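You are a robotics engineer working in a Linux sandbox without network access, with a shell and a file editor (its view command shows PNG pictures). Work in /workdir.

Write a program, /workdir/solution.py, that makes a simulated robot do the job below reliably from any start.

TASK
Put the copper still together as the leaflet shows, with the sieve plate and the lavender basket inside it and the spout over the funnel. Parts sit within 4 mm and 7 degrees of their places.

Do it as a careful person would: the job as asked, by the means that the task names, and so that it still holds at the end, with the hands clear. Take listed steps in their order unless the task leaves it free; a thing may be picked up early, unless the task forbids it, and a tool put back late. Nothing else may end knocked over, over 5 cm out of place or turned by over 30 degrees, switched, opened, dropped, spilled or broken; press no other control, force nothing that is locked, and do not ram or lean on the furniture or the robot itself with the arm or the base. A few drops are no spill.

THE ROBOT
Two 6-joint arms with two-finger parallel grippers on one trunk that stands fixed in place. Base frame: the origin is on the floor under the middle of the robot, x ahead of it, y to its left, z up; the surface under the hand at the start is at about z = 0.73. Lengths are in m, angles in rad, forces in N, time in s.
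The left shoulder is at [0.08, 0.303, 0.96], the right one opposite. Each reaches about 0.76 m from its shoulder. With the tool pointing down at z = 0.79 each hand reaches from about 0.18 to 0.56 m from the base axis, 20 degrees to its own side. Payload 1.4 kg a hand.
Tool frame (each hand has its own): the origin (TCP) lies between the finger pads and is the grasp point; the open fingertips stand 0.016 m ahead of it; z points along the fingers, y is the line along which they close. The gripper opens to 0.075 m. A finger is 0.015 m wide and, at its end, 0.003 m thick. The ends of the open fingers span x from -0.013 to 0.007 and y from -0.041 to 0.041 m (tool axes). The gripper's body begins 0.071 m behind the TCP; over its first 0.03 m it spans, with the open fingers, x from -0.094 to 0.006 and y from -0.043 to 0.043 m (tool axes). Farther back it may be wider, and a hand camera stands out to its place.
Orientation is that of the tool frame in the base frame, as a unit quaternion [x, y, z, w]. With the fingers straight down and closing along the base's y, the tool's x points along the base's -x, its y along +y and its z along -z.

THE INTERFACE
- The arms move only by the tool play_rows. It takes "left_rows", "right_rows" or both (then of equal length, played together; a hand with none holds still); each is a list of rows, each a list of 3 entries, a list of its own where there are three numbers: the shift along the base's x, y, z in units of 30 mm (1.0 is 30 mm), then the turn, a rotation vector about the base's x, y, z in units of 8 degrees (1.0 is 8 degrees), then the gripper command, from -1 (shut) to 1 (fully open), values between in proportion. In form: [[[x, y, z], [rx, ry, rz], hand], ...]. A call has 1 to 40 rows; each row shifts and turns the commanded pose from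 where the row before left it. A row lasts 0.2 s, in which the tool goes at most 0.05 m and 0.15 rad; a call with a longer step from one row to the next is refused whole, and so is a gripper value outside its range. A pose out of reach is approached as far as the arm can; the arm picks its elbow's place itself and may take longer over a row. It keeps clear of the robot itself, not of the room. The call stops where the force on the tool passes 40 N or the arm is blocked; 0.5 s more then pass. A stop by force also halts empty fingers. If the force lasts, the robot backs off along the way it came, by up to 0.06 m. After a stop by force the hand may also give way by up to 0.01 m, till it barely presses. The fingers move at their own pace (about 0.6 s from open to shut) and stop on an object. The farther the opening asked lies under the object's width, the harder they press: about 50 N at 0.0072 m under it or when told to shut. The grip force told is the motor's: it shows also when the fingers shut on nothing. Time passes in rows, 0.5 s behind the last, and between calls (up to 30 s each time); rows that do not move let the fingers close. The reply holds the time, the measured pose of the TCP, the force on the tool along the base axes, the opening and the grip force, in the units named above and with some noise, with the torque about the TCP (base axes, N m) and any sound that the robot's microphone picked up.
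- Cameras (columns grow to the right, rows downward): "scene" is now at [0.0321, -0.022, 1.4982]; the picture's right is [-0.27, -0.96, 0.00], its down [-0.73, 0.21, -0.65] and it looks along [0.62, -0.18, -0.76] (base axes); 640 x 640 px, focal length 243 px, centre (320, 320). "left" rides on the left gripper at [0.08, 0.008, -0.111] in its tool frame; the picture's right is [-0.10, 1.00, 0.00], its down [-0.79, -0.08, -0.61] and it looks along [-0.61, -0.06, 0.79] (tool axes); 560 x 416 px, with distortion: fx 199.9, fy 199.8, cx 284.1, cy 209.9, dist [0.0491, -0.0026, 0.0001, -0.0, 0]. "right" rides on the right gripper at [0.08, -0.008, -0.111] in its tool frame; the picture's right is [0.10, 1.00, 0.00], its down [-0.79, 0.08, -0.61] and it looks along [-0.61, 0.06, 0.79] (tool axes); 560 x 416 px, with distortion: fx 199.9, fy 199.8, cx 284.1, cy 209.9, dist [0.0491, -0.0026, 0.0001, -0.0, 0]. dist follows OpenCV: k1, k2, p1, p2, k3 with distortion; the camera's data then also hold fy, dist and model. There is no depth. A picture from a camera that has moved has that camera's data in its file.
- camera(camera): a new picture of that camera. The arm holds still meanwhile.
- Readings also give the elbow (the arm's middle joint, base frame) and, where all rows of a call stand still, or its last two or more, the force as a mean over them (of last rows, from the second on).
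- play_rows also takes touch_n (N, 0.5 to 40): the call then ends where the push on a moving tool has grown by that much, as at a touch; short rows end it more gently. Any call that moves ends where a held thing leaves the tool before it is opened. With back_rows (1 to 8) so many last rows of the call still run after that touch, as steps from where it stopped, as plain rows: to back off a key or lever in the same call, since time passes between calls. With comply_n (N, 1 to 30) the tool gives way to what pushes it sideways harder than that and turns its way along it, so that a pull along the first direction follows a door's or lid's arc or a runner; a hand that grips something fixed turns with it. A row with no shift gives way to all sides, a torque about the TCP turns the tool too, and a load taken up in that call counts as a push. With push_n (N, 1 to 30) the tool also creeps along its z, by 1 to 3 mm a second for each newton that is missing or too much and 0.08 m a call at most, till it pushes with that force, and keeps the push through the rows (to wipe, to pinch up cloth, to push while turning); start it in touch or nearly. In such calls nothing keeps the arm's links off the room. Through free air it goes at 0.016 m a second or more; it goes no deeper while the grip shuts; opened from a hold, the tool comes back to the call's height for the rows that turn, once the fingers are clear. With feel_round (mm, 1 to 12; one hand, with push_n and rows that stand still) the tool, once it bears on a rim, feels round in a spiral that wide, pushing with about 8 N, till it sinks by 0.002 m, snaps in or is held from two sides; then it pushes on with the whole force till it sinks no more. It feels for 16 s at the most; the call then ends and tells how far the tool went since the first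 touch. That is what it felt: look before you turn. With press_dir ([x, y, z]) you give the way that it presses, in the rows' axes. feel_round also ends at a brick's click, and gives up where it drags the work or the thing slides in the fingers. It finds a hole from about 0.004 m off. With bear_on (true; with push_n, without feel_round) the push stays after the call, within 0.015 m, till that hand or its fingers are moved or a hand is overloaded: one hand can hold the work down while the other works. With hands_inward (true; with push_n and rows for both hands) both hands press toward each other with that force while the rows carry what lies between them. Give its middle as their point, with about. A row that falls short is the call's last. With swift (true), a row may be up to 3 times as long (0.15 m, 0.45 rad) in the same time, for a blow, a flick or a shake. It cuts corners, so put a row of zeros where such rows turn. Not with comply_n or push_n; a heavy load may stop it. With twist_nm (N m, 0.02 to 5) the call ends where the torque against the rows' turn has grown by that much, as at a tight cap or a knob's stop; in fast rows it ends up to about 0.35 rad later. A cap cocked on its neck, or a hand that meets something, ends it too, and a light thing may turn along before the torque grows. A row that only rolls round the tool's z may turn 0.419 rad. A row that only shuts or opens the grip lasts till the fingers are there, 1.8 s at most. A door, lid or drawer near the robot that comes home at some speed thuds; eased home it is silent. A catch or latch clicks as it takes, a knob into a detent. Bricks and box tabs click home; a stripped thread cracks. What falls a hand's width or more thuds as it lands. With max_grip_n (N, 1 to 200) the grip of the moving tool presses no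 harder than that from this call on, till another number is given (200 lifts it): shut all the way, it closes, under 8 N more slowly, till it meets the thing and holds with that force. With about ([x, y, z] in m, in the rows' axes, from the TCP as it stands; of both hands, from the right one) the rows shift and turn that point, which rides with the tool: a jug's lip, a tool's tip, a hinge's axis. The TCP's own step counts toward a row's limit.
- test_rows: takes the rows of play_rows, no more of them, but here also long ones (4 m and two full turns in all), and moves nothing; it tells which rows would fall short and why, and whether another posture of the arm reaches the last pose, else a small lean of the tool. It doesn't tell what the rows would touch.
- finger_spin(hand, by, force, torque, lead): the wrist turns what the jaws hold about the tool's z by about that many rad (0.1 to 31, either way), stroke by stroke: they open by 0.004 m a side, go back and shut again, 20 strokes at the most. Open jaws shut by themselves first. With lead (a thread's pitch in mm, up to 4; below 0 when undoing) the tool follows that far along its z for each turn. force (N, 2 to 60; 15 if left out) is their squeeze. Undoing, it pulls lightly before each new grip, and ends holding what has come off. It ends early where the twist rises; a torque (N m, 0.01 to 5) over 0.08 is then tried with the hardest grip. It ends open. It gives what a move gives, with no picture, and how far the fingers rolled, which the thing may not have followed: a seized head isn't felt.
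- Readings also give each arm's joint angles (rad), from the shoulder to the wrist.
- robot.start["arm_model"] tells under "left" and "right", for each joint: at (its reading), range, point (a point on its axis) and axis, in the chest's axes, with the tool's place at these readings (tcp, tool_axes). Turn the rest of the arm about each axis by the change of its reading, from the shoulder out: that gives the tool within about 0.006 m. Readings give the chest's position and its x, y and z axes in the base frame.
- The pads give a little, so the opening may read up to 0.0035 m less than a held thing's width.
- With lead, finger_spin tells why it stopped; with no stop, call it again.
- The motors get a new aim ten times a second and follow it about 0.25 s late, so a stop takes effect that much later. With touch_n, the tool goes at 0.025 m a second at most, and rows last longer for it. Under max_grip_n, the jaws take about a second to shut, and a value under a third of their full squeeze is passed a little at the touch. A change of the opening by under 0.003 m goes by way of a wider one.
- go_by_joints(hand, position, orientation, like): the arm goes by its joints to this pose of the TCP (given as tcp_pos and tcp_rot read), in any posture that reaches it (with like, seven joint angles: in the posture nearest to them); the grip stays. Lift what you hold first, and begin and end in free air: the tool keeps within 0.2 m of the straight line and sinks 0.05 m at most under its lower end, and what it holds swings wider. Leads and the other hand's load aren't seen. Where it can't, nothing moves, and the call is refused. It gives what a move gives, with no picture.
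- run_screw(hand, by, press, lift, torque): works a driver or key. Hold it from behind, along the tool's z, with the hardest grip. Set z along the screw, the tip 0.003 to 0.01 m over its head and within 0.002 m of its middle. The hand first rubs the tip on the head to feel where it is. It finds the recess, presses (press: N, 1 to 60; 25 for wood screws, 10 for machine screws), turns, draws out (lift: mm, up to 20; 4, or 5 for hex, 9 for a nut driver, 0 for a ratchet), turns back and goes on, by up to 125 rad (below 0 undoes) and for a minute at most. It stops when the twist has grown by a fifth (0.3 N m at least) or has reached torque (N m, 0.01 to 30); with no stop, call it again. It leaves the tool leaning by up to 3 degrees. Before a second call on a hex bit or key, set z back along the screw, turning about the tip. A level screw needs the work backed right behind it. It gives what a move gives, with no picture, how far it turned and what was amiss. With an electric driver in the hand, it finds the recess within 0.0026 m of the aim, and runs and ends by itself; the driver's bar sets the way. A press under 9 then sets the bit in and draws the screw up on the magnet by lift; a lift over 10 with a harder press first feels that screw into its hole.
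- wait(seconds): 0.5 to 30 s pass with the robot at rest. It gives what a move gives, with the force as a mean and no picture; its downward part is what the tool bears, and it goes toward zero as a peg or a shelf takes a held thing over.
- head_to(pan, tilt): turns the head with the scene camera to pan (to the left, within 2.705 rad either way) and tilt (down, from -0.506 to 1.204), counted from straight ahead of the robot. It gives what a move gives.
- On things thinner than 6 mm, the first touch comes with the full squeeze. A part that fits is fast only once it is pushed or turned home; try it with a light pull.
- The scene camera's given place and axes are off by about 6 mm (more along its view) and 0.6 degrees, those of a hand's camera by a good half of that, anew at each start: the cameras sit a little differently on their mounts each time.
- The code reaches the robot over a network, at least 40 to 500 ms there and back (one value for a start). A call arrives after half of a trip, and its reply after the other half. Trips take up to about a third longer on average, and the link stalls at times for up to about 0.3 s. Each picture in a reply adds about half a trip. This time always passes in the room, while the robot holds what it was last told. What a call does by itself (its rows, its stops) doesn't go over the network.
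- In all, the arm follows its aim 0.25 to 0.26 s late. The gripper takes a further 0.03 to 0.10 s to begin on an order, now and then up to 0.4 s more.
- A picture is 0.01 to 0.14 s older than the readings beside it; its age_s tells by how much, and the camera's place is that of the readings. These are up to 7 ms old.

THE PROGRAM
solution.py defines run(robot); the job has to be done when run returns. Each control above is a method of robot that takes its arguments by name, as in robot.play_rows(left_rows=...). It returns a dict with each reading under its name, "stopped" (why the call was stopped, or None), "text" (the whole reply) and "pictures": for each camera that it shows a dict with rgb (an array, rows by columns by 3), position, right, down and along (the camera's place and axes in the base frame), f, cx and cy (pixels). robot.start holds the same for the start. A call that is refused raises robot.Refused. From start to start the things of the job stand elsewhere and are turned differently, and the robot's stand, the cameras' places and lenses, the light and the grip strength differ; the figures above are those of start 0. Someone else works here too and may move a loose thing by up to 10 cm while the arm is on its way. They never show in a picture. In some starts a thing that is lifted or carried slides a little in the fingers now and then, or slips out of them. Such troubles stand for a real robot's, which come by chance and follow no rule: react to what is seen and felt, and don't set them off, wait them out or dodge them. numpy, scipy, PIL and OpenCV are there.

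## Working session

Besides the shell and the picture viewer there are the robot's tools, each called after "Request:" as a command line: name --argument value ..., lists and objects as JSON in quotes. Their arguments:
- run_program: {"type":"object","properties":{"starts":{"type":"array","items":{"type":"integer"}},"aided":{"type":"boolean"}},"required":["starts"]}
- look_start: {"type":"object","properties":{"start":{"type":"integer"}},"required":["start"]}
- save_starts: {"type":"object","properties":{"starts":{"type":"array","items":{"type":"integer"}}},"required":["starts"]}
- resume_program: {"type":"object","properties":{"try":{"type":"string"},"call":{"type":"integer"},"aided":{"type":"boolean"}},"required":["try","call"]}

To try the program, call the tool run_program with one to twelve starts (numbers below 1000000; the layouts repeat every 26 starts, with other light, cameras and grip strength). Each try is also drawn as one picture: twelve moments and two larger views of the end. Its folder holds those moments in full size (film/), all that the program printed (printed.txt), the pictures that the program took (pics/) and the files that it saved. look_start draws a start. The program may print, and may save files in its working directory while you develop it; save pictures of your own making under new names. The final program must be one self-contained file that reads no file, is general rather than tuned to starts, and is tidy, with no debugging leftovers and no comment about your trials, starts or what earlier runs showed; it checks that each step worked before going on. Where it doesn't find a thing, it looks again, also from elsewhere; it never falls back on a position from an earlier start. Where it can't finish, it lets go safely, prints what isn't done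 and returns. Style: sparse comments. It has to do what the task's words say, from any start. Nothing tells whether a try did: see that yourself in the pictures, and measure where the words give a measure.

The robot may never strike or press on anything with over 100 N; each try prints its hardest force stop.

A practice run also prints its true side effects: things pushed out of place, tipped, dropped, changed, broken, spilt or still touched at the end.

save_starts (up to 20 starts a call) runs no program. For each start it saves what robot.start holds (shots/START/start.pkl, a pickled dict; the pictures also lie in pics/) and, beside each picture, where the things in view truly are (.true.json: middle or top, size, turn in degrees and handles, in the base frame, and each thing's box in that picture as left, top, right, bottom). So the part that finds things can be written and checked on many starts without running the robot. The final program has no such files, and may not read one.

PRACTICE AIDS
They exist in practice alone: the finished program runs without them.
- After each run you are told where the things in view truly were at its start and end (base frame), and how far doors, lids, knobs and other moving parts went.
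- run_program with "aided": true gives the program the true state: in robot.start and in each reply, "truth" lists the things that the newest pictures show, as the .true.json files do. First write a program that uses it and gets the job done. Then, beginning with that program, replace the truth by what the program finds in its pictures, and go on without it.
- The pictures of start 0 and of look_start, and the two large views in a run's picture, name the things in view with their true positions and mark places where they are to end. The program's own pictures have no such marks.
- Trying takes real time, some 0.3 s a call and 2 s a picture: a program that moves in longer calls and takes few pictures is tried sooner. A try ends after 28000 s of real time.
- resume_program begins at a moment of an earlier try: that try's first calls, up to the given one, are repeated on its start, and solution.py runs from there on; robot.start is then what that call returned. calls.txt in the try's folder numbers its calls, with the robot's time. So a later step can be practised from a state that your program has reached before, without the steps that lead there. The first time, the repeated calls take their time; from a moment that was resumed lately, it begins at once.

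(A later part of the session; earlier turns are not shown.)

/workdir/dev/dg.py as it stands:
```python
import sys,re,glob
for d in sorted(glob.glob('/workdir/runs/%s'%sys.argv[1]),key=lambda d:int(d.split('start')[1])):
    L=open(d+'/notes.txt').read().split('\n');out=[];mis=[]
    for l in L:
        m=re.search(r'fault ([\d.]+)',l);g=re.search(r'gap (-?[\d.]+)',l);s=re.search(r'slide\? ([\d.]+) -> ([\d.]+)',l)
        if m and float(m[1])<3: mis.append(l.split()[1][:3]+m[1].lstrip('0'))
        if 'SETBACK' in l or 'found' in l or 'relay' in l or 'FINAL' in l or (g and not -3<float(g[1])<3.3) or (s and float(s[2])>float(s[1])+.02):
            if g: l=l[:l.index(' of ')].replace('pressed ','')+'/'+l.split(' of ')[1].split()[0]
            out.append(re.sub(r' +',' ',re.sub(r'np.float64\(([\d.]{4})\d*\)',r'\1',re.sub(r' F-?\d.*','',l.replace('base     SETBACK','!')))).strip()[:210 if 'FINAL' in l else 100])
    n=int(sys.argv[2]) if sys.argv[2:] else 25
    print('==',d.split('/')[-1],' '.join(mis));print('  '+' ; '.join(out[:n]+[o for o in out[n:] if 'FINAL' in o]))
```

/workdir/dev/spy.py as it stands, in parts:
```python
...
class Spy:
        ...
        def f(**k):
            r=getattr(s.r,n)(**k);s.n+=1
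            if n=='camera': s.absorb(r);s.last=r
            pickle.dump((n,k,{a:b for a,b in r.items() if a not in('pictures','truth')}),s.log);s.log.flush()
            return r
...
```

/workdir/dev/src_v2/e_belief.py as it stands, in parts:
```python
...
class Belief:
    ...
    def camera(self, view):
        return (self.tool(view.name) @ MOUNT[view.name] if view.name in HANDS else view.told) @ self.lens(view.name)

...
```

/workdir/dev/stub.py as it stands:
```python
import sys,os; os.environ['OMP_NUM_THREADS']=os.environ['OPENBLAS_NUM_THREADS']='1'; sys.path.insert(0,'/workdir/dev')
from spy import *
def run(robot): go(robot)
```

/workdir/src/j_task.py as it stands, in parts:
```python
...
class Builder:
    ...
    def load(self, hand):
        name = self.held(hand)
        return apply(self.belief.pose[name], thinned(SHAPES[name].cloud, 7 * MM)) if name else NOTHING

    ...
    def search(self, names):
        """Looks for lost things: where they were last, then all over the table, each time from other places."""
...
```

```bash
cd /workdir; grep -h thermometer runs/019_start0/notes.txt | head -40 | cut -c1-220; echo; grep -h thermometer runs/019_start9/notes.txt | head -60 | cut -c1-220
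```

```text
 60 flask    inspect   F1 -1 -0 w46 | flas 0.72/46 base 0.71/161 | true 1 -97 23 t0 b-t 0.8 -0.0 0.4 t1.0 LOW thermometer 0.17/67
 62 thermometer inspect   F0 -0 -0 w46 | ther 0.75/51 | abs t0 b-t 4.9 1.7 -0.1 t0.4
 64 thermometer inspect   F0 1 -1 w46 | ther 0.77/60 | abs t0 b-t 4.8 1.6 -0.0 t1.1
 64 thermometer fault -  
704 thermometer plan right c7.6 lean 40 40 True
706 thermometer inspect   F-0 -0 0 w44 | ther 0.67/67 swan 0.78/33 | abs t0 b-t 4.8 1.0 0.4 t0.8
706 thermometer fault 99.98
708 thermometer hover     e-1.5 -0.4 35.1 r0.7 F1 -0 -1 w44 | ther 0.63/102 swan 0.68/36 | abs t0 b-t 4.4 0.9 0.4 t0.7
713 thermometer at grasp  e0.9 0.6 5.8 r0.4 F-2 -1 1 w44 | ther 0.69/106 swan 0.53/30 | abs t0 b-t 4.4 1.0 0.4 t0.7
716 thermometer shut 24.6 of 26.0 e-0.6 0.1 -2.0 r0.2
718 thermometer lifted    F0 1 -0 w25 | ther 0.63/89 swan 0.62/32 | abs t0 b-t 4.8 0.0 -0.3 t1.5
720 thermometer over      e2.3 -3.2 40.7 r1.1 F-1 -1 -1 w25 | ther 0.66/90 swan 0.75/163 | true 4 57 88 t2 b-t -0.9 -0.6 -0.1 t1.1
722 thermometer near      e0.9 0.6 28.2 r0.9 F1 1 0 w25 | ther 0.59/90 swan 0.75/173 | true 3 61 75 t2 b-t -1.3 -0.6 0.4 t0.9
725 thermometer near      e0.1 0.4 22.3 r0.5 F1 -0 0 w25 | ther 0.58/90 swan 0.75/182 | true 3 61 70 t1 b-t -2.3 -0.8 -0.5 t0.5
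727 thermometer aligned   e-0.2 0.1 16.9 r0.2 F1 0 1 w25
734 thermometer pressed gap -0.2 of 13.5 13.3/0.2 11.4/0.0 7.2/-0.1 1.4/0.5 -0.2/0.0 0.0/0.4 -0.2/1.7 F0 0 2 w25
735 thermometer down      e-0.6 0.1 -0.3 r1.2 F0 0 2 w25 | ther 0.59/72 swan 0.61/208 | true 2 59 47 t1 b-t -0.1 0.6 -0.3 t1.2
738 thermometer left      F-1 -0 -0 w38 | ther 0.33/83 swan 0.47/149 | true 0 59 48 t6 b-t 3.1 3.0 -1.5 t9.3
740 thermometer inspect   F-0 0 -0 w38 | ther 0.20/50 swan 0.43/109 | true 0 59 48 t6 b-t 2.8 2.9 -1.5 t9.7
742 thermometer inspect   F0 0 1 w38 | ther 0.43/67 swan 0.54/162 | true 0 59 48 t6 b-t 2.4 2.7 -1.3 t9.4
742 thermometer found {'thermometer': (np.float64(0.4600754226010281), np.float64(0.4557045152305985), 0.38)}
742 thermometer fault 83.90
742 base     SETBACK no way to take the thermometer
744 thermometer inspect   | swan 0.59/66 | true 0 59 48 t6 b-t 175.0 -16.2 -237.0 t100.2
745 thermometer inspect   | swan 0.60/66 | true 0 59 48 t6 b-t 175.1 -16.2 -237.0 t100.2
746 thermometer inspect   | swan 0.60/66 | true 0 59 48 t6 b-t 175.1 -16.2 -236.9 t100.2
746 thermometer found {'thermometer': (np.float64(0.4623747837217458), np.float64(0.48054977859813436), 0.44)}
746 thermometer fault 91.45
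746 base     SETBACK no way to take the thermometer
747 thermometer inspect   | ther 0.44/12 swan 0.58/66 | true 0 59 48 t6 b-t 213.3 11.3 -241.2 t72.0
748 thermometer inspect   | ther 0.38/12 swan 0.59/66 | true 0 59 48 t6 b-t 213.8 11.7 -240.9 t72.7
749 thermometer inspect   | ther 0.45/12 swan 0.60/66 | true 0 59 48 t6 b-t 213.7 11.7 -241.0 t72.9
749 thermometer found {'thermometer': (np.float64(0.4787986117130639), np.float64(0.3261264864212795), 0.44)}
749 thermometer fault 92.47
749 base     SETBACK no way to take the thermometer
750 thermometer inspect   | ther 0.41/11 swan 0.58/66 | true 0 59 48 t6 b-t 214.3 10.1 -245.1 t71.8
751 thermometer inspect   | ther 0.40/9 swan 0.60/66 | true 0 59 48 t6 b-t 214.0 9.7 -244.9 t71.5
752 thermometer inspect   | ther 0.51/9 swan 0.59/66 | true 0 59 48 t6 b-t 214.1 10.2 -244.6 t70.8
752 thermometer found {'thermometer': (np.float64(0.4791725260153318), np.float64(0.3194250812369753), 0.44)}
752 thermometer fault 91.30

565 thermometer plan right c6.1 lean 20 20 True
567 thermometer inspect   F0 0 -0 w44 | ther 0.68/65 | abs t0 b-t -3.8 7.7 0.0 t0.1
567 thermometer fault 147.37
569 thermometer hover     e1.1 -0.2 37.9 r0.7 F1 1 0 w44 | ther 0.66/92 | abs t0 b-t -3.9 7.7 0.1 t0.1
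573 thermometer at grasp  e-0.7 -1.8 5.7 r0.3 F-0 -0 -0 w44 | ther 0.70/102 | abs t0 b-t -3.9 7.8 0.1 t0.1
576 thermometer shut 25.0 of 26.0 e-0.8 -1.2 -1.4 r0.5
578 thermometer lifted    F-0 0 -0 w25 | ther 0.70/93 | abs t1 b-t -3.1 7.1 -0.2 t1.3
580 thermometer over      e4.2 0.3 40.7 r2.1 F0 -1 -1 w25 | ther 0.72/90 swan 0.67/165 | true -51 25 89 t1 b-t 1.1 0.4 -1.0 t2.1
582 thermometer near      e-0.2 0.8 35.9 r0.8 F-1 1 0 w25 | ther 0.72/89 swan 0.67/164 | true -55 26 84 t2 b-t 1.0 0.2 -0.7 t0.7
586 thermometer near      e-0.8 0.8 21.9 r0.4 F1 0 -0 w25 | ther 0.72/88 swan 0.65/170 | true -55 26 70 t3 b-t 0.5 0.3 -0.6 t0.2
587 thermometer aligned   e-0.6 1.0 16.6 r0.5 F1 1 1 w25
594 thermometer pressed gap -0.9 of 13.5 12.1/-0.3 10.1/-0.6 5.8/-0.4 1.4/-0.4 -0.6/0.3 -0.7/0.9 -0.9/2.5 F1 -0 3 w25
595 thermometer down      e0.5 -0.1 -0.1 r1.1 F1 -0 3 w25 | ther 0.71/78 swan 0.60/163 | true -54 26 47 t2 b-t 0.6 -0.0 -0.1 t1.1
598 thermometer left      F-0 -1 -0 w38 | ther 0.66/93 swan 0.63/127 | true -54 26 47 t0 b-t 0.3 -0.8 -0.1 t3.0
600 thermometer inspect   F1 -0 -0 w38 | ther 0.63/68 swan 0.75/149 | true -54 26 47 t0 b-t 0.2 -1.4 0.1 t1.7
602 thermometer inspect   F-0 -0 0 w38 | ther 0.57/64 swan 0.54/59 | true -54 26 47 t0 b-t 0.3 -1.6 0.1 t1.8
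602 thermometer fault 0.61
614 thermometer inspect   F1 0 1 w38 | ther 0.59/64 swan 0.52/60 | true -54 26 47 t0 b-t -0.0 -2.2 -0.4 t1.1
616 thermometer inspect   F0 1 1 w38 | ther 0.65/70 swan 0.78/159 | true -54 26 47 t0 b-t -0.2 -2.8 0.1 t2.1
616 thermometer fault 1.15
616 thermometer plan right c6.7 lean 20 20 True
618 thermometer inspect   F-1 -1 -0 w44 | ther 0.66/79 swan 0.63/121 | true -54 26 47 t0 b-t -0.4 -1.9 0.2 t0.2
618 thermometer fault 0.88
620 thermometer hover     e-3.0 -0.9 34.5 r0.6 F0 -1 0 w44 | ther 0.68/90 swan 0.62/127 | true -54 26 47 t0 b-t -0.3 -1.8 0.2 t0.2
624 thermometer at grasp  e-0.5 0.3 5.8 r0.6 F-0 1 1 w44 | ther 0.65/98 swan 0.60/147 | true -54 26 47 t0 b-t -0.3 -1.7 0.2 t0.3
627 thermometer shut 25.0 of 26.0 e-0.2 -1.1 0.0 r0.2
629 thermometer lifted    F-1 -1 -0 w25 | ther 0.73/87 swan 0.53/161 | true -53 26 83 t0 b-t 0.9 -1.3 -0.5 t3.1
631 thermometer over      e-1.4 -0.1 36.5 r0.2 F0 -1 -1 w25 | ther 0.72/87 swan 0.58/169 | true -56 27 84 t3 b-t 1.0 -1.1 -0.3 t0.2
633 thermometer near      e0.1 -0.3 33.1 r0.4 F-1 -1 -0 w25 | ther 0.73/88 swan 0.62/172 | true -54 27 80 t3 b-t 0.5 -1.3 0.3 t0.4
636 thermometer near      e0.5 -0.0 22.4 r0.7 F1 1 0 w25 | ther 0.69/88 swan 0.63/178 | true -54 27 70 t3 b-t 1.0 -1.0 -0.4 t0.7
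638 thermometer aligned   e0.6 -0.7 15.7 r0.6 F1 1 -0 w25
644 thermometer pressed gap 0.0 of 13.6 12.8/-0.4 8.9/0.2 5.4/-0.1 1.7/0.5 0.2/-0.2 0.0/2.8 F0 0 3 w25
645 thermometer down      e0.4 0.1 0.2 r0.3 F0 0 3 w25 | ther 0.74/78 swan 0.68/167 | true -53 26 48 t3 b-t -0.4 -0.1 -0.5 t0.3
648 thermometer left      F-1 -1 -1 w38 | ther 0.66/92 swan 0.65/142 | true -53 25 47 t0 b-t -0.6 0.2 0.4 t2.3
650 thermometer inspect   F-0 -1 0 w38 | ther 0.62/68 swan 0.76/153 | true -53 25 47 t0 b-t -0.4 0.1 0.1 t1.7
652 thermometer inspect   F0 0 0 w38 | ther 0.56/64 swan 0.62/59 | true -53 25 47 t0 b-t -0.3 -0.1 0.2 t1.6
652 thermometer fault 0.71
664 thermometer inspect   F1 0 1 w38 | ther 0.54/72 swan 0.57/53 | true -53 25 47 t0 b-t -0.4 -0.9 -0.3 t1.9
666 thermometer inspect   F0 -0 0 w38 | ther 0.64/69 swan 0.75/169 | true -53 25 47 t0 b-t -0.4 -1.1 -0.2 t2.8
666 thermometer fault 1.20
666 thermometer plan right c6.6 lean 30 30 True
668 thermometer inspect   F-1 -0 -1 w44 | ther 0.68/79 swan 0.67/150 | true -53 25 47 t0 b-t -0.6 -0.5 0.2 t0.4
668 thermometer fault 0.91
670 thermometer hover     e-1.1 1.8 33.4 r0.8 F1 0 1 w44 | ther 0.67/91 swan 0.71/166 | true -53 25 47 t0 b-t -0.7 -0.5 0.2 t0.3
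675 thermometer at grasp  e0.0 -0.9 5.0 r0.2 F1 0 1 w44 | ther 0.60/94 swan 0.66/224 | true -53 25 47 t0 b-t -0.6 -0.6 0.2 t0.3
677 thermometer shut 24.4 of 26.0 e0.2 0.2 1.3 r0.5
679 thermometer lifted    F-0 -1 -1 w24 | ther 0.66/88 swan 0.74/191 | true -53 25 82 t0 b-t -1.0 -1.8 0.1 t2.1
681 thermometer over      e0.9 -1.7 33.5 r1.4 F0 0 0 w24 | ther 0.60/88 swan 0.69/214 | true -52 27 81 t2 b-t -0.8 -2.8 -0.2 t1.4
683 thermometer near      e0.0 0.2 34.1 r0.6 F-1 -0 0 w24 | ther 0.57/88 swan 0.68/218 | true -53 28 82 t3 b-t -0.9 -2.3 -0.6 t0.6
687 thermometer near      e-0.4 0.1 22.9 r0.6 F-0 0 -1 w24 | ther 0.58/88 swan 0.69/222 | true -53 28 71 t3 b-t -1.3 -2.4 -0.8 t0.6
689 thermometer aligned   e-0.3 0.3 15.2 r0.6 F0 1 0 w24
692 thermometer pressed gap 13.5 of 13.5 14.5/0.9 13.6/2.4 13.5/3.0 F0 -1 2 w24
693 thermometer down      e0.9 1.8 13.6 r2.1 F0 -1 2 w24 | ther 0.55/88 swan 0.66/227 | true -53 30 60 t4 b-t 0.1 -2.5 0.9 t2.1
695 thermometer near      e-1.7 -2.4 26.3 r1.0 F-2 -1 -1 w24 | ther 0.62/86 swan 0.69/206 | true -55 25 74 t1 b-t -0.2 -1.5 -0.5 t0.9
697 thermometer near      e-0.8 -0.7 23.5 r1.9 F-0 -1 -0 w24 | ther 0.64/86 swan 0.69/207 | true -54 26 71 t1 b-t -0.3 -1.0 -0.3 t1.9
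699 thermometer aligned   e-0.8 0.5 17.4 r1.1 F-0 -0 -1 w24
704 thermometer pressed gap 0.3 of 13.5 12.9/-0.3 10.3/0.6 6.3/-0.2 3.4/-0.2 0.3/2.1 F0 -1 1 w24
705 thermometer down      e-0.1 -0.3 0.5 r1.0 F0 -1 1 w24 | ther 0.63/73 swan 0.69/211 | true -53 27 47 t1 b-t -0.5 -0.9 0.5 t0.9
708 thermometer left      F-0 -0 -1 w38 | ther 0.71/91 swan 0.70/177 | true -53 26 47 t0 b-t -0.2 -0.2 -0.4 t1.5
710 thermometer inspect   F0 1 1 w38 | ther 0.55/70 swan 0.51/45 | true -53 26 47 t0 b-t -0.1 -1.0 0.2 t1.8
```

```bash
cd /workdir; cat dev/core.py; sed -n 1,60p dev/show.py; python - <<'E'
import json,glob
j=json.load(open('/workdir/shots/0/pics/000_scene.true.json')) if glob.glob('/workdir/shots/0/pics/000_scene.true.json') else None
print(glob.glob('/workdir/shots/0/*'),glob.glob('/workdir/shots/0/pics/*'))
print(json.dumps(j)[:3000])
E
```

```text
for _f in ['a_geom','b_arm','c_shapes','d_view','e_belief','f_rig','g_find','h_world','i_plan','j_task']: exec(compile(open(f'/workdir/src/{_f}.py').read(),_f+'.py','exec'))
np.set_printoptions(precision=4,suppress=True,linewidth=170)
from core import *
def draw(view,scale=3,crop=None,names=None,gamma=.85,dots=True):
    im=view.rgb[...,::-1];x0,y0,x1,y1=crop or (0,0,*view.size)
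    M=np.array([[scale,0,-x0*scale+(scale-1)/2],[0,scale,-y0*scale+(scale-1)/2]],float)
    im=cv2.warpAffine(im,M,(int((x1-x0)*scale),int((y1-y0)*scale)),flags=cv2.INTER_CUBIC);im=(255*(im/255)**gamma).astype(np.uint8)
    for n,s,T in view.blockers:
        if (names and n not in names) or not view.may_show(s,T) or not dots: continue
        o=Outline(view,s,T,n)
        for p in o.pixels@M[:,:2].T+M[:,2]: cv2.circle(im,tuple(np.rint(p*8).astype(int)),6 if scale>2.5 else 3,(255,255,0) if n.endswith(':') else (0,255,0),-1,cv2.LINE_AA,3)
    return im
def zoom(view,name,S=300,pad=1.05,upright=True):
    s,T=[(s,T) for n,s,T in view.blockers if n==name][0]
    p=view.project(apply(T,np.vstack(s.hulls)))[0];c=(p.min(0)+p.max(0))/2;r=min((p.max(0)-p.min(0)).max()/2*pad+5,250)
    im=draw(view,S/(2*r),(c[0]-r,c[1]-r,c[0]+r+1,c[1]+r+1),[name])[:S,:S]
    return im[::-1,::-1] if view.name!='scene' and upright else im
def sheet(out,ims,cols):
    H=max(i.shape[0] for i in ims);W=max(i.shape[1] for i in ims)
    M=np.zeros((H*((len(ims)+cols-1)//cols),W*cols,3),np.uint8)
    for k,i in enumerate(ims): M[k//cols*H:k//cols*H+i.shape[0],k%cols*W:k%cols*W+i.shape[1]]=i
    cv2.imwrite(out,M)
['/workdir/shots/0/start.pkl', '/workdir/shots/0/pics'] ['/workdir/shots/0/pics/000_scene.png', '/workdir/shots/0/pics/000_left.json', '/workdir/shots/0/pics/000_left.png', '/workdir/shots/0/pics/000_scene.json', '/workdir/shots/0/pics/000_scene.true.json', '/workdir/shots/0/pics/000_right.true.json', '/workdir/shots/0/pics/000_right.png', '/workdir/shots/0/pics/000_left.true.json', '/workdir/shots/0/pics/000_right.json']
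{"time_s": 0.0, "things": [{"name": "still base", "centre": [0.547, -0.224, 0.741], "size": [0.29, 0.12, 0.022], "yaw": -89.0, "tilt": 0, "foot_top_z": [0.73, 0.752], "box": [296, 315, 378, 359]}, {"name": "spirit burner", "centre": [0.412, -0.117, 0.746], "size": [0.03, 0.03, 0.032], "yaw": -32.0, "tilt": 0, "foot_top_z": [0.73, 0.762], "box": [315, 368, 324, 378]}, {"name": "stove ring", "centre": [0.446, 0.219, 0.754], "size": [0.058, 0.057, 0.048], "yaw": -94.0, "tilt": 0, "foot_top_z": [0.73, 0.778], "box": [203, 377, 227, 400]}, {"name": "copper boiler", "centre": [0.575, 0.1, 0.773], "size": [0.074, 0.074, 0.07], "yaw": -95.0, "tilt": 0, "foot_top_z": [0.738, 0.808], "box": [238, 334, 259, 356]}, {"name": "sieve plate", "centre": [0.398, -0.047, 0.751], "size": [0.034, 0.034, 0.027], "yaw": 150.0, "tilt": 41, "foot_top_z": [0.725, 0.776], "box": [293, 377, 304, 387]}, {"name": "copper column", "centre": [0.469, 0.005, 0.764], "size": [0.043, 0.043, 0.052], "yaw": -95.0, "tilt": 0, "foot_top_z": [0.738, 0.79], "box": [272, 355, 287, 372]}, {"name": "lavender basket", "centre": [0.371, -0.203, 0.749], "size": [0.034, 0.034, 0.038], "yaw": -60.0, "tilt": 0, "foot_top_z": [0.73, 0.768], "box": [342, 372, 352, 383]}, {"name": "onion helmet", "centre": [0.566, -0.004, 0.766], "size": [0.056, 0.056, 0.056], "yaw": -95.0, "tilt": 0, "foot_top_z": [0.738, 0.794], "box": [270, 334, 286, 349]}, {"name": "square pillar", "centre": [0.37, -0.443, 0.773], "size": [0.018, 0.018, 0.078], "yaw": -87.0, "tilt": 0, "foot_top_z": [0.734, 0.812], "box": [408, 346, 421, 362]}, {"name": "blue receiving flask", "centre": [0.343, -0.655, 0.754], "size": [0.034, 0.034, 0.048], "yaw": -134.0, "tilt": 0, "foot_top_z": [0.73, 0.778]}, {"name": "porcelain funnel", "centre": [0.654, -0.378, 0.745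], "size": [0.034, 0.034, 0.03], "yaw": 126.0, "tilt": 0, "foot_top_z": [0.73, 0.76], "box": [360, 301, 368, 310]}, {"name": "cooling bucket", "centre": [0.518, -0.496, 0.781], "size": [0.094, 0.057, 0.07], "yaw": -166.0, "tilt": 0, "foot_top_z": [0.746, 0.816], "box": [404, 315, 415, 330]}, {"name": "cooling coil", "centre": [0.465, -0.638, 0.769], "size": [0.05, 0.05, 0.078], "yaw": 104.0, "tilt": 0, "foot_top_z": [0.73, 0.808]}, {"name": "swan neck", "centre": [0.591, -0.499, 0.782], "size": [0.137, 0.018, 0.091], "yaw": -87.0, "tilt": 0, "foot_top_z": [0.737, 0.828]}, {"name": "thermometer", "centre": [0.348, -0.301, 0.745], "size": [0.026, 0.026, 0.031], "yaw": -158.0, "tilt": 0, "foot_top_z": [0.73, 0.761], "box": [374, 369, 382, 378]}, {"name": "boiler board", "centre": [0.479, 0.056, 0.736], "size": [0.2, 0.29, 0.012], "yaw": -95.0, "tilt": 0, "foot_top_z": [0.73, 0.742], "box": [234, 332, 300, 418]}]}
```

```bash
cd /workdir; for s in 0 1 3 8; do echo == $s; grep -h pillar runs/019_start$s/notes.txt | grep -v inspect | grep -v fault | sed 's/pillar  *//; s/ F-*[0-9].* w[0-9]*//' | head -24 | cut -c1-150; done
```

```text
== 0
 64 plan right c3.6 lean 20 20 True
 68 hover     e-3.0 -1.5 39.2 r2.5 | pill 0.65/71 base 0.79/226 | abs t0 b-t 13.7 2.1 0.2 t0.0
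 73 at grasp  e1.1 0.5 4.9 r0.3 | pill 0.68/83 base 0.79/233 | abs t0 b-t 14.2 2.2 0.2 t0.0
 75 shut 17.3 of 18.0 e-0.5 0.1 -1.0 r0.1
 77 lifted    | pill 0.74/91 base 0.78/244 | abs t1 b-t 10.7 1.6 -1.6 t4.7
 79 over      e-2.2 -4.5 40.2 r1.4 | pill 0.68/124 base 0.77/318 | true -4 -39 73 t5 b-t 3.2 -0.2 -0.8 t1.2
 81 near      e2.5 0.3 32.0 r0.8 | pill 0.69/124 base 0.78/307 | true -1 -34 64 t6 b-t 3.7 -0.6 0.0 t0.7
 85 near      e0.1 0.3 22.2 r1.1 | pill 0.71/122 base 0.78/316 | true -4 -34 54 t5 b-t 4.4 -0.7 0.1 t0.7
 87 aligned   e-0.2 0.2 14.0 r0.6
 91 pressed gap 9.7 of 12.0 11.8/0.1 10.1/1.8 9.9/2.8 9.7/4.3
 92 down      e-0.1 -0.3 11.2 r1.4 | pill 0.71/106 base 0.77/311 | true -2 -35 42 t5 b-t 2.8 -0.2 1.2 t0.4
 94 near      e-3.3 -0.4 14.1 r1.9 | pill 0.72/123 base 0.77/316 | true -3 -35 45 t5 b-t 1.6 -0.2 1.1 t1.9
 95 near      e-3.6 -0.4 14.4 r2.3 | pill 0.70/127 base 0.78/312 | true -3 -35 45 t5 b-t 1.6 -0.2 1.3 t2.2
 95 aligned   e-3.6 -0.4 14.4 r2.3
 98 pressed gap 12.5 of 12.0 14.3/0.7 13.2/0.9 12.5/4.8
 99 down      e0.0 0.3 12.1 r1.7 | pill 0.69/108 base 0.77/308 | true -1 -35 43 t6 b-t 2.6 0.5 1.1 t1.3
101 near      e-1.3 0.4 22.2 r0.5 | pill 0.71/125 base 0.78/315 | true -4 -35 53 t7 b-t 3.1 0.2 1.2 t0.4
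102 near      e-1.1 0.4 22.3 r0.6 | pill 0.72/121 base 0.78/316 | true -4 -35 53 t7 b-t 3.2 0.2 1.3 t0.5
107 aligned   e0.5 -0.1 14.6 r0.8
110 pressed gap 11.7 of 12.0 12.0/1.4 11.9/2.2 11.7/3.7
111 down      e0.3 -0.5 12.0 r0.1 | pill 0.70/106 base 0.78/308 | true -1 -36 43 t7 b-t 2.1 0.5 1.1 t0.1
113 near      e-3.0 -0.5 14.2 r0.4 | pill 0.69/125 base 0.79/307 | true -5 -36 45 t6 b-t 2.7 0.5 1.2 t0.1
114 near      e-2.8 -0.4 14.2 r0.5 | pill 0.70/121 base 0.78/313 | true -5 -36 45 t6 b-t 2.9 0.5 1.2 t0.1
114 aligned   e-2.8 -0.4 14.2 r0.5
== 1
 44 flask    lifted    | flas 0.78/89 | abs t1 b-t 7.5 9.6 -0.4 t1.0 LOW 0.18/34
 68 plan right c3.3 lean 10 10 True
 72 hover     e0.1 1.4 37.0 r1.0 | pill 0.60/64 base 0.76/296 | abs t0 b-t 9.3 8.2 0.2 t0.0
 78 at grasp  e-0.9 0.6 3.5 r0.1 | pill 0.66/104 base 0.75/274 | abs t0 b-t 9.6 8.1 0.3 t0.2
 80 shut 17.4 of 18.0 e-0.0 0.2 -0.8 r0.1
 82 lifted    | pill 0.61/107 base 0.76/287 | abs t0 b-t 8.3 7.6 3.7 t4.2
 84 over      e-2.6 -2.3 43.2 r0.4 | pill 0.62/104 base 0.67/410 | true -4 -37 71 t4 b-t 0.7 -0.1 4.2 t0.4
 86 near      e1.1 -2.1 31.8 r0.3 | pill 0.63/103 base 0.69/405 | true 0 -37 59 t4 b-t 0.5 0.1 4.8 t0.3
 90 near      e0.2 0.2 20.3 r0.4 | pill 0.64/103 base 0.68/404 | true -1 -35 47 t4 b-t 0.7 0.3 5.3 t0.1
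 92 aligned   e0.7 -0.0 16.0 r0.4
 95 pressed gap 15.6 of 12.1 15.9/2.1 15.7/2.0 15.6/5.0
 96 down      e3.0 0.4 12.9 r2.5 | pill 0.70/104 base 0.67/405 | true 0 -35 43 t4 b-t 0.8 0.3 1.8 t2.5
 98 near      e-3.5 0.6 15.7 r0.6 | pill 0.68/104 base 0.70/410 | true -5 -35 46 t1 b-t 1.2 0.4 1.7 t0.5
 99 near      e-3.4 0.7 15.7 r0.6 | pill 0.69/103 base 0.70/410 | true -5 -35 46 t1 b-t 1.3 0.3 1.7 t0.6
 99 aligned   e-3.4 0.7 15.7 r0.6
105 pressed gap 1.5 of 12.1 14.7/0.9 10.6/0.7 6.2/0.4 5.3/0.8 2.1/0.4 1.5/4.6
106 down      e0.9 0.1 2.0 r0.9 | pill 0.68/78 base 0.70/396 | true -1 -35 32 t1 b-t 1.1 -0.1 2.0 t0.6
109 left      | pill 0.62/88 base 0.72/407 | true -1 -35 32 t0 b-t 3.1 0.2 0.2 t2.1
111 plan right c3.4 lean 10 10 True
115 hover     e0.3 -0.8 37.9 r1.8 | pill 0.69/81 base 0.71/393 | true -1 -35 32 t0 b-t 1.0 0.2 0.8 t0.4
121 at grasp  e-0.7 -0.3 5.1 r0.6 | pill 0.63/104 base 0.71/379 | true -1 -35 32 t0 b-t 1.0 0.0 0.8 t0.5
124 shut 17.4 of 18.0 e-0.1 -0.3 -2.2 r0.3
126 lifted    | pill 0.72/100 base 0.73/394 | true -4 -35 59 t1 b-t 1.2 -0.4 -0.6 t1.1
128 over      e0.9 -0.6 36.2 r0.5 | pill 0.72/101 base 0.74/398 | true -1 -35 68 t1 b-t 1.3 -0.7 0.2 t0.2
== 3
 96 plan right c2.9 lean 10 10 True
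101 hover     e-0.2 1.8 37.3 r1.0 | pill 0.58/63 base 0.72/283 | abs t0 b-t -0.6 -0.3 0.5 t0.0
106 at grasp  e-0.5 1.1 5.3 r0.5 | pill 0.65/75 base 0.72/272 | abs t0 b-t -0.2 -0.5 0.6 t0.0 LOW burner 0.29/31
108 shut 17.4 of 18.0 e-1.2 0.2 -0.3 r0.8
110 lifted    | pill 0.68/74 base 0.74/298 | abs t1 b-t -0.3 -1.0 1.2 t0.7
112 over      e2.0 -2.9 38.3 r0.7 | pill 0.75/75 base 0.77/175 | true 36 -6 70 t1 b-t 0.4 0.2 0.2 t0.7
114 near      e0.7 0.7 33.0 r0.3 | pill 0.77/75 base 0.77/177 | true 35 -2 64 t0 b-t 0.4 -0.3 0.9 t0.1
117 near      e-1.2 -0.2 22.1 r0.8 | pill 0.75/75 base 0.77/169 | true 33 -3 53 t0 b-t 0.6 -0.2 1.0 t0.2
119 aligned   e-0.8 0.5 15.8 r0.5
122 pressed gap 11.4 of 12.1 13.5/0.8 11.9/2.0 11.4/3.4
123 down      e-1.4 0.7 11.7 r1.4 | pill 0.74/67 base 0.77/168 | true 35 -2 43 t0 b-t -0.7 -0.5 0.6 t1.2
125 near      e-5.2 -1.0 19.2 r1.8 | pill 0.73/77 base 0.76/166 | true 32 -4 50 t0 b-t -1.1 -0.2 1.1 t1.8
126 near      e-5.2 -0.9 19.2 r1.9 | pill 0.72/78 base 0.76/162 | true 33 -4 50 t0 b-t -2.1 -0.1 1.1 t1.9
129 aligned   e-0.4 -0.7 12.4 r0.8
131 pressed gap 12.0 of 12.1 12.2/0.3 12.0/4.6
132 down      e-0.7 -0.3 11.9 r0.9 | pill 0.75/69 base 0.74/165 | true 36 -3 44 t2 b-t -1.3 -0.4 -0.2 t0.9
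134 near      e-1.1 -1.0 20.0 r0.6 | pill 0.66/78 base 0.77/168 | true 36 -4 51 t2 b-t -1.8 0.0 0.9 t0.6
135 near      e-0.8 -0.9 19.9 r0.5 | pill 0.67/79 base 0.79/169 | true 36 -4 51 t2 b-t -1.6 0.1 0.9 t0.5
138 aligned   e-0.5 -0.5 13.0 r0.1
140 pressed gap 11.6 of 12.1 11.9/1.1 11.6/4.2
141 down      e0.8 0.4 12.1 r0.2 | pill 0.74/70 base 0.77/170 | true 37 -3 44 t3 b-t -1.5 0.3 -0.0 t0.2
143 near      e-2.5 -1.1 22.4 r0.9 | pill 0.67/79 base 0.78/168 | true 35 -4 54 t2 b-t -2.1 -0.0 0.3 t0.9
144 near      e-2.6 -1.1 22.4 r1.0 | pill 0.68/79 base 0.78/170 | true 35 -4 54 t2 b-t -2.1 -0.0 0.3 t1.0
148 aligned   e1.0 0.2 14.5 r0.2
== 8
 64 plan right c3.7 lean 20 20 True
 68 hover     e2.0 1.3 38.6 r0.3 | pill 0.70/72 base 0.75/243 | abs t0 b-t 4.6 -3.9 0.0 t0.0
 74 at grasp  e-0.5 -1.1 4.4 r0.4 | pill 0.71/82 base 0.72/237 | abs t0 b-t 4.8 -4.0 0.1 t0.1
 76 shut 17.4 of 18.0 e-1.1 1.0 -2.0 r0.2
 78 lifted    | pill 0.78/87 base 0.74/251 | abs t0 b-t 4.4 -4.8 -0.4 t0.3
 80 over      e2.5 -2.6 41.1 r0.4 | pill 0.76/89 base 0.75/303 | true 11 32 73 t0 b-t -0.1 -0.4 0.1 t0.4
 82 near      e0.1 0.1 32.6 r0.3 | pill 0.74/89 base 0.76/307 | true 9 34 65 t0 b-t -0.6 0.3 -0.4 t0.3
 86 near      e-1.2 0.3 20.3 r0.4 | pill 0.75/88 base 0.74/310 | true 7 35 53 t0 b-t 0.3 -0.6 -0.8 t0.3
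 88 aligned   e0.5 0.7 14.9 r0.4
 90 pressed gap 11.0 of 12.0 11.3/0.9 11.0/3.3
 91 down      e0.7 0.8 11.3 r0.3 | pill 0.75/77 base 0.75/306 | true 10 35 43 t0 b-t -0.8 -0.2 0.3 t0.2
 93 near      e-4.6 1.2 16.7 r1.5 | pill 0.74/91 base 0.76/313 | true 6 35 49 t1 b-t -1.3 0.0 -0.3 t1.5
 94 near      e-4.7 1.3 16.7 r1.5 | pill 0.73/91 base 0.76/308 | true 6 35 49 t1 b-t -1.3 0.1 -0.3 t1.5
 97 aligned   e-0.3 0.9 13.0 r0.6
101 pressed gap 10.3 of 12.0 11.3/0.7 11.0/1.3 10.8/2.3 10.3/4.8
102 down      e-1.8 0.3 11.1 r0.6 | pill 0.74/81 base 0.76/300 | true 9 33 43 t1 b-t -2.2 1.0 0.1 t0.5
104 near      e1.0 -0.8 15.8 r0.9 | pill 0.74/91 base 0.76/305 | true 10 33 47 t1 b-t -1.3 0.2 0.8 t0.9
105 near      e1.3 -0.8 15.9 r1.1 | pill 0.75/91 base 0.77/306 | true 10 33 47 t1 b-t -1.1 0.2 0.8 t1.1
105 aligned   e1.3 -0.8 15.9 r1.1
110 pressed gap 12.2 of 12.0 16.1/0.5 16.5/0.9 12.9/0.3 12.5/1.1 12.2/4.4
111 down      e0.6 -1.1 12.3 r0.5 | pill 0.75/82 base 0.76/306 | true 10 32 44 t1 b-t -1.2 0.9 0.3 t0.2
113 near      e-3.6 -1.8 20.1 r0.8 | pill 0.71/92 base 0.76/313 | true 6 32 52 t1 b-t -0.8 0.4 0.1 t0.8
114 near      e-3.6 -1.9 20.1 r0.8 | pill 0.72/90 base 0.77/316 | true 6 32 52 t1 b-t -0.7 0.4 0.1 t0.8
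117 aligned   e-0.1 0.5 15.0 r0.3
```

```bash
cd /workdir; grep -l feel_round -r dev src runs/*/calls.txt 2>/dev/null | head; grep -n "feel_round\|push_n\|comply" -r dev/*.py dev/src_v1 dev/src_v2 | cut -c1-220 | head -20; sed -n 84,100p runs/019_start0/calls.txt | cut -c1-250; ls runs/019_start0 | grep -v '^v'
```

```text
84 199.3 s play_rows
85 199.8 s camera
86 202.0 s play_rows
87 203.8 s play_rows
88 205.5 s play_rows
89 207.2 s play_rows
90 208.9 s play_rows
91 210.7 s play_rows
92 211.1 s camera
93 213.7 s play_rows
94 214.1 s camera
95 215.0 s camera
96 217.3 s play_rows
97 219.0 s play_rows
98 220.8 s play_rows
99 221.2 s camera
100 223.6 s play_rows
calls.txt
film
film.png
log.pkl
notes.txt
pics
printed.txt
rec.pkl
solution.py
start.pkl
```

```bash
cd /workdir; cat > solution.py <<'E'
import numpy as np
def show(r,h='right'):
    print(np.round(r[h+'_tcp_pos'],4),np.round(r[h+'_tcp_rot'],3),r[h+'_contact_force'],r[h+'_grip_width'],r.get('stopped'),r['t'])
def tr(robot):
    t={x['name']:x for x in robot.camera(camera='right')['truth']}
    print('  ',[(t[n]['centre'],t[n]['tilt'],t[n]['yaw']) for n in ('square pillar','still base')])
def run(robot):
    show(robot.start);tr(robot)
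    r=robot.play_rows(right_rows=[[[0,0,0],[0,0,0],-1]]*3,push_n=4,feel_round=3,press_dir=[0,0,-1])
    show(r);print([l for l in r['text'].split('\n') if not l.startswith(('left','right','chest','head'))]);tr(robot)
    r=robot.play_rows(right_rows=[[[0,0,0],[0,0,0],-1]]*3);show(r);tr(robot)
E
```

```text
(no output)
```

Request:
resume_program --try "019_start8" --call 90 --aided true

```text
start 8: the program ran to its end; ended at 175 s after 5 calls; force stops 0; side effects: st pillar is still touched; picture: runs/020_start8/film.png
truly, at the start (base frame, m): still base middle [0.541, -0.326, 0.741], turned 76.0 degrees; spirit burner middle [0.41, -0.039, 0.758], turned -66.0 degrees; stove ring middle [0.559, 0.098, 0.754], turned -74.0 degrees; copper boiler middle [0.577, 0.012, 0.773], turned -90.0 degrees; sieve plate middle [0.348, -0.024, 0.755], turned 99.0 degrees; copper column middle [0.715, 0.044, 0.756], turned 95.0 degrees; lavender basket middle [0.44, 0.094, 0.749], turned 76.0 degrees; onion helmet middle [0.354, -0.192, 0.758], turned -74.0 degrees; square pillar middle [0.38, -0.54, 0.773], turned -90.0 degrees; blue receiving flask middle [0.388, -0.297, 0.754], turned -38.0 degrees; porcelain funnel middle [0.324, -0.481, 0.745], turned 27.0 degrees; cooling bucket middle [0.459, -0.645, 0.781], turned -173.0 degrees; cooling coil middle [0.36, -0.408, 0.769], turned -157.0 degrees; swan neck middle [0.597, -0.609, 0.782], turned -90.0 degrees; thermometer middle [0.483, -0.726, 0.745], turned -60.0 degrees; cooler board middle [0.485, -0.61, 0.766], turned -90.0 degrees
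truly, at the end (base frame, m): still base middle [0.541, -0.326, 0.741], turned 76.0 degrees; spirit burner middle [0.41, -0.039, 0.758], turned -66.0 degrees; stove ring middle [0.559, 0.098, 0.754], turned -74.0 degrees; copper boiler middle [0.577, 0.012, 0.773], turned -90.0 degrees; sieve plate middle [0.348, -0.024, 0.755], turned 99.0 degrees; copper column middle [0.715, 0.044, 0.756], turned 95.0 degrees; lavender basket middle [0.44, 0.094, 0.749], turned 76.0 degrees; onion helmet middle [0.354, -0.192, 0.758], turned -74.0 degrees; square pillar middle [0.549, -0.293, 0.773], turned -104.0 degrees; blue receiving flask middle [0.566, -0.231, 0.764], turned -29.0 degrees; cooling coil middle [0.36, -0.408, 0.769], turned -157.0 degrees; swan neck middle [0.597, -0.609, 0.782], turned -90.0 degrees; thermometer middle [0.483, -0.726, 0.745], turned -60.0 degrees; boiler board middle [0.485, -0.04, 0.736], turned -90.0 degrees; green t-shirt middle [0.763, -0.106, 0.762], its own corners (two of the hem, then the upper outer ends) [[0.684, -0.11, 0.731], [0.756, -0.102, 0.731], [0.812, -0.204, 0.731], [0.708, -0.029, 0.731]], the middle of its top edge [0.847, -0.128, 0.735], 21% lying open; still leaflet middle [0.81, -0.495, 0.863], turned -106.0 degrees
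[ 0.5507 -0.2923  0.8155] [ 0.138  0.98  -0.003  0.142] [0.1, 0.2, 2.5] 0.0174 None 165.0
   [([0.551, -0.291, 0.784], 0, -104.0), ([0.541, -0.326, 0.741], 0, 76.0)]
[ 0.5492 -0.2922  0.805 ] [0.138 0.981 0.    0.14 ] [2.0, 0.5, -0.6] 0.0174 stopped in row 3 (right hand): it sank and bears again, or is held from two sides; the commanded pose is now the measured one 173.8
['t: 173.8', 'the right tool went since the first touch: [-0.0013, -0.0016, -0.0111]', 'stopped in row 3 (right hand): it sank and bears again, or is held from two sides; the commanded pose is now the measured one']
   [([0.549, -0.293, 0.773], 1, -104.0), ([0.541, -0.326, 0.741], 0, 76.0)]
[ 0.5491 -0.2931  0.8046] [0.139 0.98  0.    0.14 ] [1.6, -0.5, -0.7] 0.0174 None 175.0
   [([0.549, -0.293, 0.773], 1, -104.0), ([0.541, -0.326, 0.741], 0, 76.0)]
```

Request:
resume_program --try "019_start0" --call 91 --aided true

```text
start 0: the program ran to its end; ended at 224 s after 5 calls; force stops 0; side effects: st pillar is still touched; picture: runs/021_start0/film.png
truly, at the start (base frame, m): still base middle [0.547, -0.224, 0.741], turned -89.0 degrees; spirit burner middle [0.412, -0.117, 0.746], turned -32.0 degrees; stove ring middle [0.446, 0.219, 0.754], turned -94.0 degrees; copper boiler middle [0.575, 0.1, 0.773], turned -95.0 degrees; sieve plate middle [0.398, -0.047, 0.751], turned 150.0 degrees; copper column middle [0.469, 0.005, 0.764], turned -95.0 degrees; lavender basket middle [0.371, -0.203, 0.749], turned -60.0 degrees; onion helmet middle [0.566, -0.004, 0.766], turned -95.0 degrees; square pillar middle [0.37, -0.443, 0.773], turned -87.0 degrees; blue receiving flask middle [0.343, -0.655, 0.754], turned -134.0 degrees; porcelain funnel middle [0.654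, -0.378, 0.745], turned 126.0 degrees; cooling bucket middle [0.518, -0.496, 0.781], turned -166.0 degrees; cooling coil middle [0.465, -0.638, 0.769], turned 104.0 degrees; swan neck middle [0.591, -0.499, 0.782], turned -87.0 degrees; thermometer middle [0.348, -0.301, 0.745], turned -158.0 degrees; boiler board middle [0.479, 0.056, 0.736], turned -95.0 degrees
truly, at the end (base frame, m): still base middle [0.547, -0.224, 0.741], turned -89.0 degrees; spirit burner middle [0.412, -0.117, 0.746], turned -32.0 degrees; stove ring middle [0.446, 0.219, 0.754], turned -94.0 degrees; copper boiler middle [0.575, 0.1, 0.773], turned -95.0 degrees; sieve plate middle [0.398, -0.047, 0.751], turned 150.0 degrees; copper column middle [0.469, 0.005, 0.764], turned -95.0 degrees; lavender basket middle [0.371, -0.203, 0.749], turned -60.0 degrees; onion helmet middle [0.566, -0.004, 0.766], turned -95.0 degrees; square pillar middle [0.547, -0.259, 0.773], turned -87.0 degrees; blue receiving flask middle [0.548, -0.321, 0.764], turned -88.0 degrees; porcelain funnel middle [0.654, -0.378, 0.745], turned 126.0 degrees; cooling bucket middle [0.518, -0.496, 0.781], turned -166.0 degrees; swan neck middle [0.591, -0.499, 0.782], turned -87.0 degrees; thermometer middle [0.348, -0.301, 0.745], turned -158.0 degrees; cooler board middle [0.479, -0.506, 0.766], turned -87.0 degrees; still leaflet middle [0.809, -0.353, 0.863], turned -88.0 degrees
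[ 0.5489 -0.2594  0.8155] [-0.009  0.98   0.022  0.198] [-1.1, 0.4, 3.9] 0.0173 None 210.7
   [([0.545, -0.259, 0.783], 5, -85.0), ([0.547, -0.224, 0.741], 0, -89.0)]
[ 0.5523 -0.2608  0.8059] [-0.005  0.979  0.026  0.203] [-1.0, 0.5, 1.0] 0.0173 stopped in row 3 (right hand): it sank and bears again, or is held from two sides; the commanded pose is now the measured one 221.3
['t: 221.3', 'the right tool went since the first touch: [0.0034, -0.0007, -0.0104]', 'stopped in row 3 (right hand): it sank and bears again, or is held from two sides; the commanded pose is now the measured one']
   [([0.547, -0.259, 0.773], 2, -87.0), ([0.547, -0.224, 0.741], 0, -89.0)]
[ 0.5523 -0.2608  0.8057] [-0.006  0.979  0.026  0.203] [-0.5, -0.2, 0.7] 0.0173 None 223.4
   [([0.547, -0.259, 0.773], 2, -87.0), ([0.547, -0.224, 0.741], 0, -89.0)]
```

```bash
cd /workdir; python dev/dg.py '019*' 60 | sed 's/ ; /\n   /g' | grep -v "pillar gap" | cut -c1-170 | awk '/^==/{n=0} n++<16'
```

```text
== 019_start0 fla.17 pil.32 fla.24 bur.28 fun.55 sto.25 buc.55 boi.40 coi.86 coi.38 coi.30 sie.46 col.20 bas.76 bas.48 hel.43 swa.50
   164 pillar found {'pillar': (0.73, 0.73, 0.5)}
   323 ! the right arm: stopped in row 10 (right hand): the held thing left the tool; the commanded pos
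   324 ! the bucket slipped out of the fingers
   331 bucket found {'bucket': (0.45, 0.52, 0.5)}
   337 bucket found {'bucket': (0.61, 0.64, 0.56)}
   617 ! no way to take the basket
   687 swan gap 8.4/9.0
   742 thermometer found {'thermometer': (0.46, 0.45, 0.38)}
   742 ! no way to take the thermometer
   746 thermometer found {'thermometer': (0.46, 0.48, 0.44)}
   746 ! no way to take the thermometer
   749 thermometer found {'thermometer': (0.47, 0.32, 0.44)}
   749 ! no way to take the thermometer
   752 thermometer found {'thermometer': (0.47, 0.31, 0.44)}
   752 ! no way to take the thermometer
== 019_start1 fla.22 pil.90 pil.42 pil.42 bur.24 fun.31 sto.27 buc.37 boi.49 coi.62 sie.30 col.55 bas.72 bas.82 bas.69 hel.40 swa.58 the.91 the.80 the.56 fun.28 the.52
   149 burner plan left c16.6 lean 10 10 relay t0
   154 ! the burner is not where it was
   160 burner found {'burner': (0.57, 0.57, 0.56)}
   160 burner plan left c17.5 lean 10 10 relay t0
   999 FINAL fl0.3 pi0.6 bu0.5 fu1.3 st1.5 bu0.5 bo2.5 co2.4 si2.5 co3.7 ba3.7 he2.7 sw2.7 th3.8
== 019_start3 fla.31 pil.18 bur.13 fun.31 sto.20 buc.26 boi.48 coi.34 boi.40 sie.26 col.27 bas.75 bas.68 bas.56 hel.59 swa.30 the.28 fun.27 the.47
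  31 flask plan right c21.4 lean 24 20 relay t90
   185 pillar slide? 0.60 -> 0.67 [ 4.6 0.2 -1.6 0.1 -2.9 -0.1]
   293 pillar slide? 0.58 -> 0.68 [ 7.5 -0.9 -0.2 -0.6 -5. 0. ]
   310 pillar found {'pillar': (0.66, 0.65, 0.56)}
   345 burner plan left c21.4 lean 24 20 relay t0
   352 burner found {'burner': (0.54, 0.55, 0.5)}
   352 burner plan left c21.8 lean 29 30 relay t90
   622 ! the seat of the sieve has moved
   839 ! the thermometer is not where it was
   845 thermometer found {'thermometer': (0.55, 0.55, 0.5)}
   999 FINAL fl0.7 pi1.1 bu0.7 fu0.8 st0.5 bu1.0 bo1.4 co2.2 si0.5 co0.8 ba1.7 he1.6 sw1.0 th0.9
== 019_start8 fla.31 pil.63 bur.48 fun.53 sto.23 buc.30 boi.31 coi.57 sie.51 col.49 bas.75 bas.72 bas.33 hel.55
   242 bucket plan right c9.7 lean 30 30 relay t0
   300 bucket gap 6.4/10.0
   427 column plan left c14.1 lean 60 60 relay t0
   616 ! no way to take the swan
   620 ! no way to take the swan
   624 ! no way to take the swan
   628 ! no way to take the swan
   632 ! no way to take the swan
   636 ! no way to take the swan
   640 ! no way to take the swan
   644 ! no way to take the swan
   648 ! no way to take the swan
   652 ! no way to take the swan
   999 FINAL fl1.0 pi0.5 bu0.7 fu2.0 st1.6 bu0.1 bo1.6 co1.9 si2.6 co3.0 ba3.0 he3.6 sw304.1y-166z-148 th395.7z-233
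== 019_start9 fla.24 pil.35 bur.76 fun.31 sto.23 buc.55 boi.18 coi.39 sie.39 col.16 bas.38 hel.41 swa.30 the.61 fun.36 the1.15 the.88 the.71 fun.36 the1.20 the.91 the.64 
  99 burner plan left c25.8 lean 13 30 relay t90
   129 burner plan right c17.9 lean 21 50 relay t20
   692 thermometer gap 13.5/13.5
   999 FINAL fl1.2 pi1.2 bu0.5 fu2.1 st0.5 bu1.3 bo0.6 co1.8 si1.8 co0.6 ba1.6 he1.6 sw0.7 th1.2
== 019_start12 fla.16 pil.31 bur1.96 bur1.04 fun.47 bur.77 sto.23 bur1.20
   150 pillar slide? 0.41 -> 0.55 [11.3 0.4 -3.9 0.1 -8.1 -0.3]
   169 pillar found {'pillar': (0.57, 0.57, 0.56)}
   260 pillar slide? 0.54 -> 0.63 [ 8. 0.8 -0.8 0.5 -5.2 0.2]
   330 ! the burner slipped out of the fingers
   337 burner found {'burner': (0.47, 0.46, 0.47)}
   369 burner gap 3.3/6.1
   378 burner gap 5.3/6.1
   389 burner gap 5.5/6.1
   397 burner gap 6.1/6.1
   406 burner gap 5.8/6.1
   417 burner gap 5.6/6.1
   425 burner gap 6.0/6.1
   445 burner found {'burner': (0.53, 0.53, 0.5)}
   536 ! no way to take the burner
   542 burner found {}
== 019_start13 fla.32 pil.18 bur.19 fun.28 sto.36 pil.42 buc.31 boi.43 buc.27 coi.44 sie.52 coi.71 col.23 bas.50 hel.26 swa.27 the.30 fun.42 the.73
  31 flask plan right c16.3 lean 21 20 relay t90
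   37 ! the flask is not where it was
   43 flask found {'flask': (0.69, 0.69, 0.5)}
   113 burner plan left c16.5 lean 0 0 relay t0
   229 ! the left arm: stopped in row 11 (left hand): the held thing left the tool; the commanded pose 
   230 ! the stove slipped out of the fingers
   237 stove found {}
   257 stove found {'stove': (0.59, 0.60, 0.56)}
   270 helmet plan left c8.4 lean 10 10 relay t0
   340 bucket plan right c12.5 lean 21 21 relay t90
   401 bucket gap 9.2/10.0
   466 ! the left arm: stopped in row 6 (left hand): the held thing left the tool; the commanded pose i
   467 ! the boiler slipped out of the fingers
   474 boiler found {'boiler': (0.59, 0.59, 0.56)}
   999 FINAL fl1.3 pi0.3 bu1.2 fu2.0 st1.7 bu1.0 bo1.7 co1.9 si3.0 co1.7 ba2.7 he0.8 sw1.3 th1.6
== 019_start14 fla.32 pil.26 bur.71 bur.30 bur.44 fun.53 sto.15 buc.41 boi.16 coi.39 sie.38 col.29 bas.35 hel.46 coi.48 swa.58
   291 bucket slide? 0.49 -> 0.52 [-0.1 -0.1 1.5 -1.2 -1.1 0. ]
   302 bucket gap 10.6/10.0
   354 coil plan right c11.4 lean 3 2 relay t92
   403 ! the coil slipped out of the fingers
   410 coil found {'coil': (0.58, 0.58, 0.5)}
   448 coil slide? 0.41 -> 0.45 [ 1.1 -6. -5.7 -4.9 -0.9 0. ]
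   581 helmet slide? 0.52 -> 0.59 [ 1.5 -0. -1.8 0.3 -3.5 0.4]
   663 thermometer slide? 0.46 -> 0.50 [ 4.3 -9.2 -1.4 -18.8 -8.8 0.3]
   677 thermometer gap -6.1/13.5
   685 thermometer found {'thermometer': (0.41, 0.41, 0.38)}
   692 thermometer found {'thermometer': (0.40, 0.39, 0.38)}
   699 thermometer found {}
   705 thermometer found {}
   726 thermometer found {}
   726 ! not found: thermometer
```

```bash
cd /workdir; cp dev/stub.py solution.py; cat > dev/stat.py <<'E'
import sys,re,glob,collections,numpy as np
D=collections.defaultdict(list);L=collections.defaultdict(list);Fa=collections.defaultdict(list)
for pat in sys.argv[1:]:
  for d in sorted(glob.glob('/workdir/runs/'+pat)):
    last=None;first={}
    for l in open(d+'/notes.txt'):
        w=l.split()
        if len(w)<3: continue
        m=re.search(r'true (-?\d+) (-?\d+) (-?\d+) t(\d+) b-t (\S+) (\S+) (\S+) t([\d.]+)',l)
        if w[2]=='lifted': first[w[1]]=1
        if w[2]=='near' and m: last=(w[1],np.hypot(float(m[5]),float(m[6])),float(m[7]),int(m[4]))
        if w[2]=='pressed' and last and last[0]==w[1] and first.pop(w[1],0): D[w[1]].append(last[1:]+(float(w[4]),));last=None
        if w[2] in('inspect','left') and m and abs(int(m[3]))>0: cur=(w[1],np.hypot(float(m[5]),float(m[6])),int(m[4]),float(m[8]))
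        if w[2]=='fault' and w[3]!='-' and float(w[3])<3 and cur[0]==w[1]: Fa[w[1]].append(cur[1:]+(float(w[3]),))
for n,v in D.items():
    v=np.array(v);f=np.array(Fa[n] or [(0,0,0,0)])
    print('%-11s n%2d near: xy med %.1f max %.1f z %.1f+-%.1f tilt med %.0f max %.0f blocked %d | after: xy err med %.1f max %.1f, true tilt max %d, believed med %.1f max %.1f'%(n,len(v),np.median(v[:,0]),v[:,0].max(),v[:,1].mean(),v[:,1].std(),np.median(v[:,2]),v[:,2].max(),(v[:,3]>3.3).sum(),np.median(f[:,0]),f[:,0].max(),f[:,1].max(),np.median(f[:,2]),f[:,2].max()))
E
mv dev/stat.py dev/st.py; python dev/st.py '019*' '018*' '017*'
```

```text
Traceback (most recent call last):
  File "/workdir/dev/st.py", line 6, in <module>
    for l in open(d+'/notes.txt'):
             ~~~~^^^^^^^^^^^^^^^^
FileNotFoundError: [Errno 2] No such file or directory: '/workdir/runs/018_start5/notes.txt'
```

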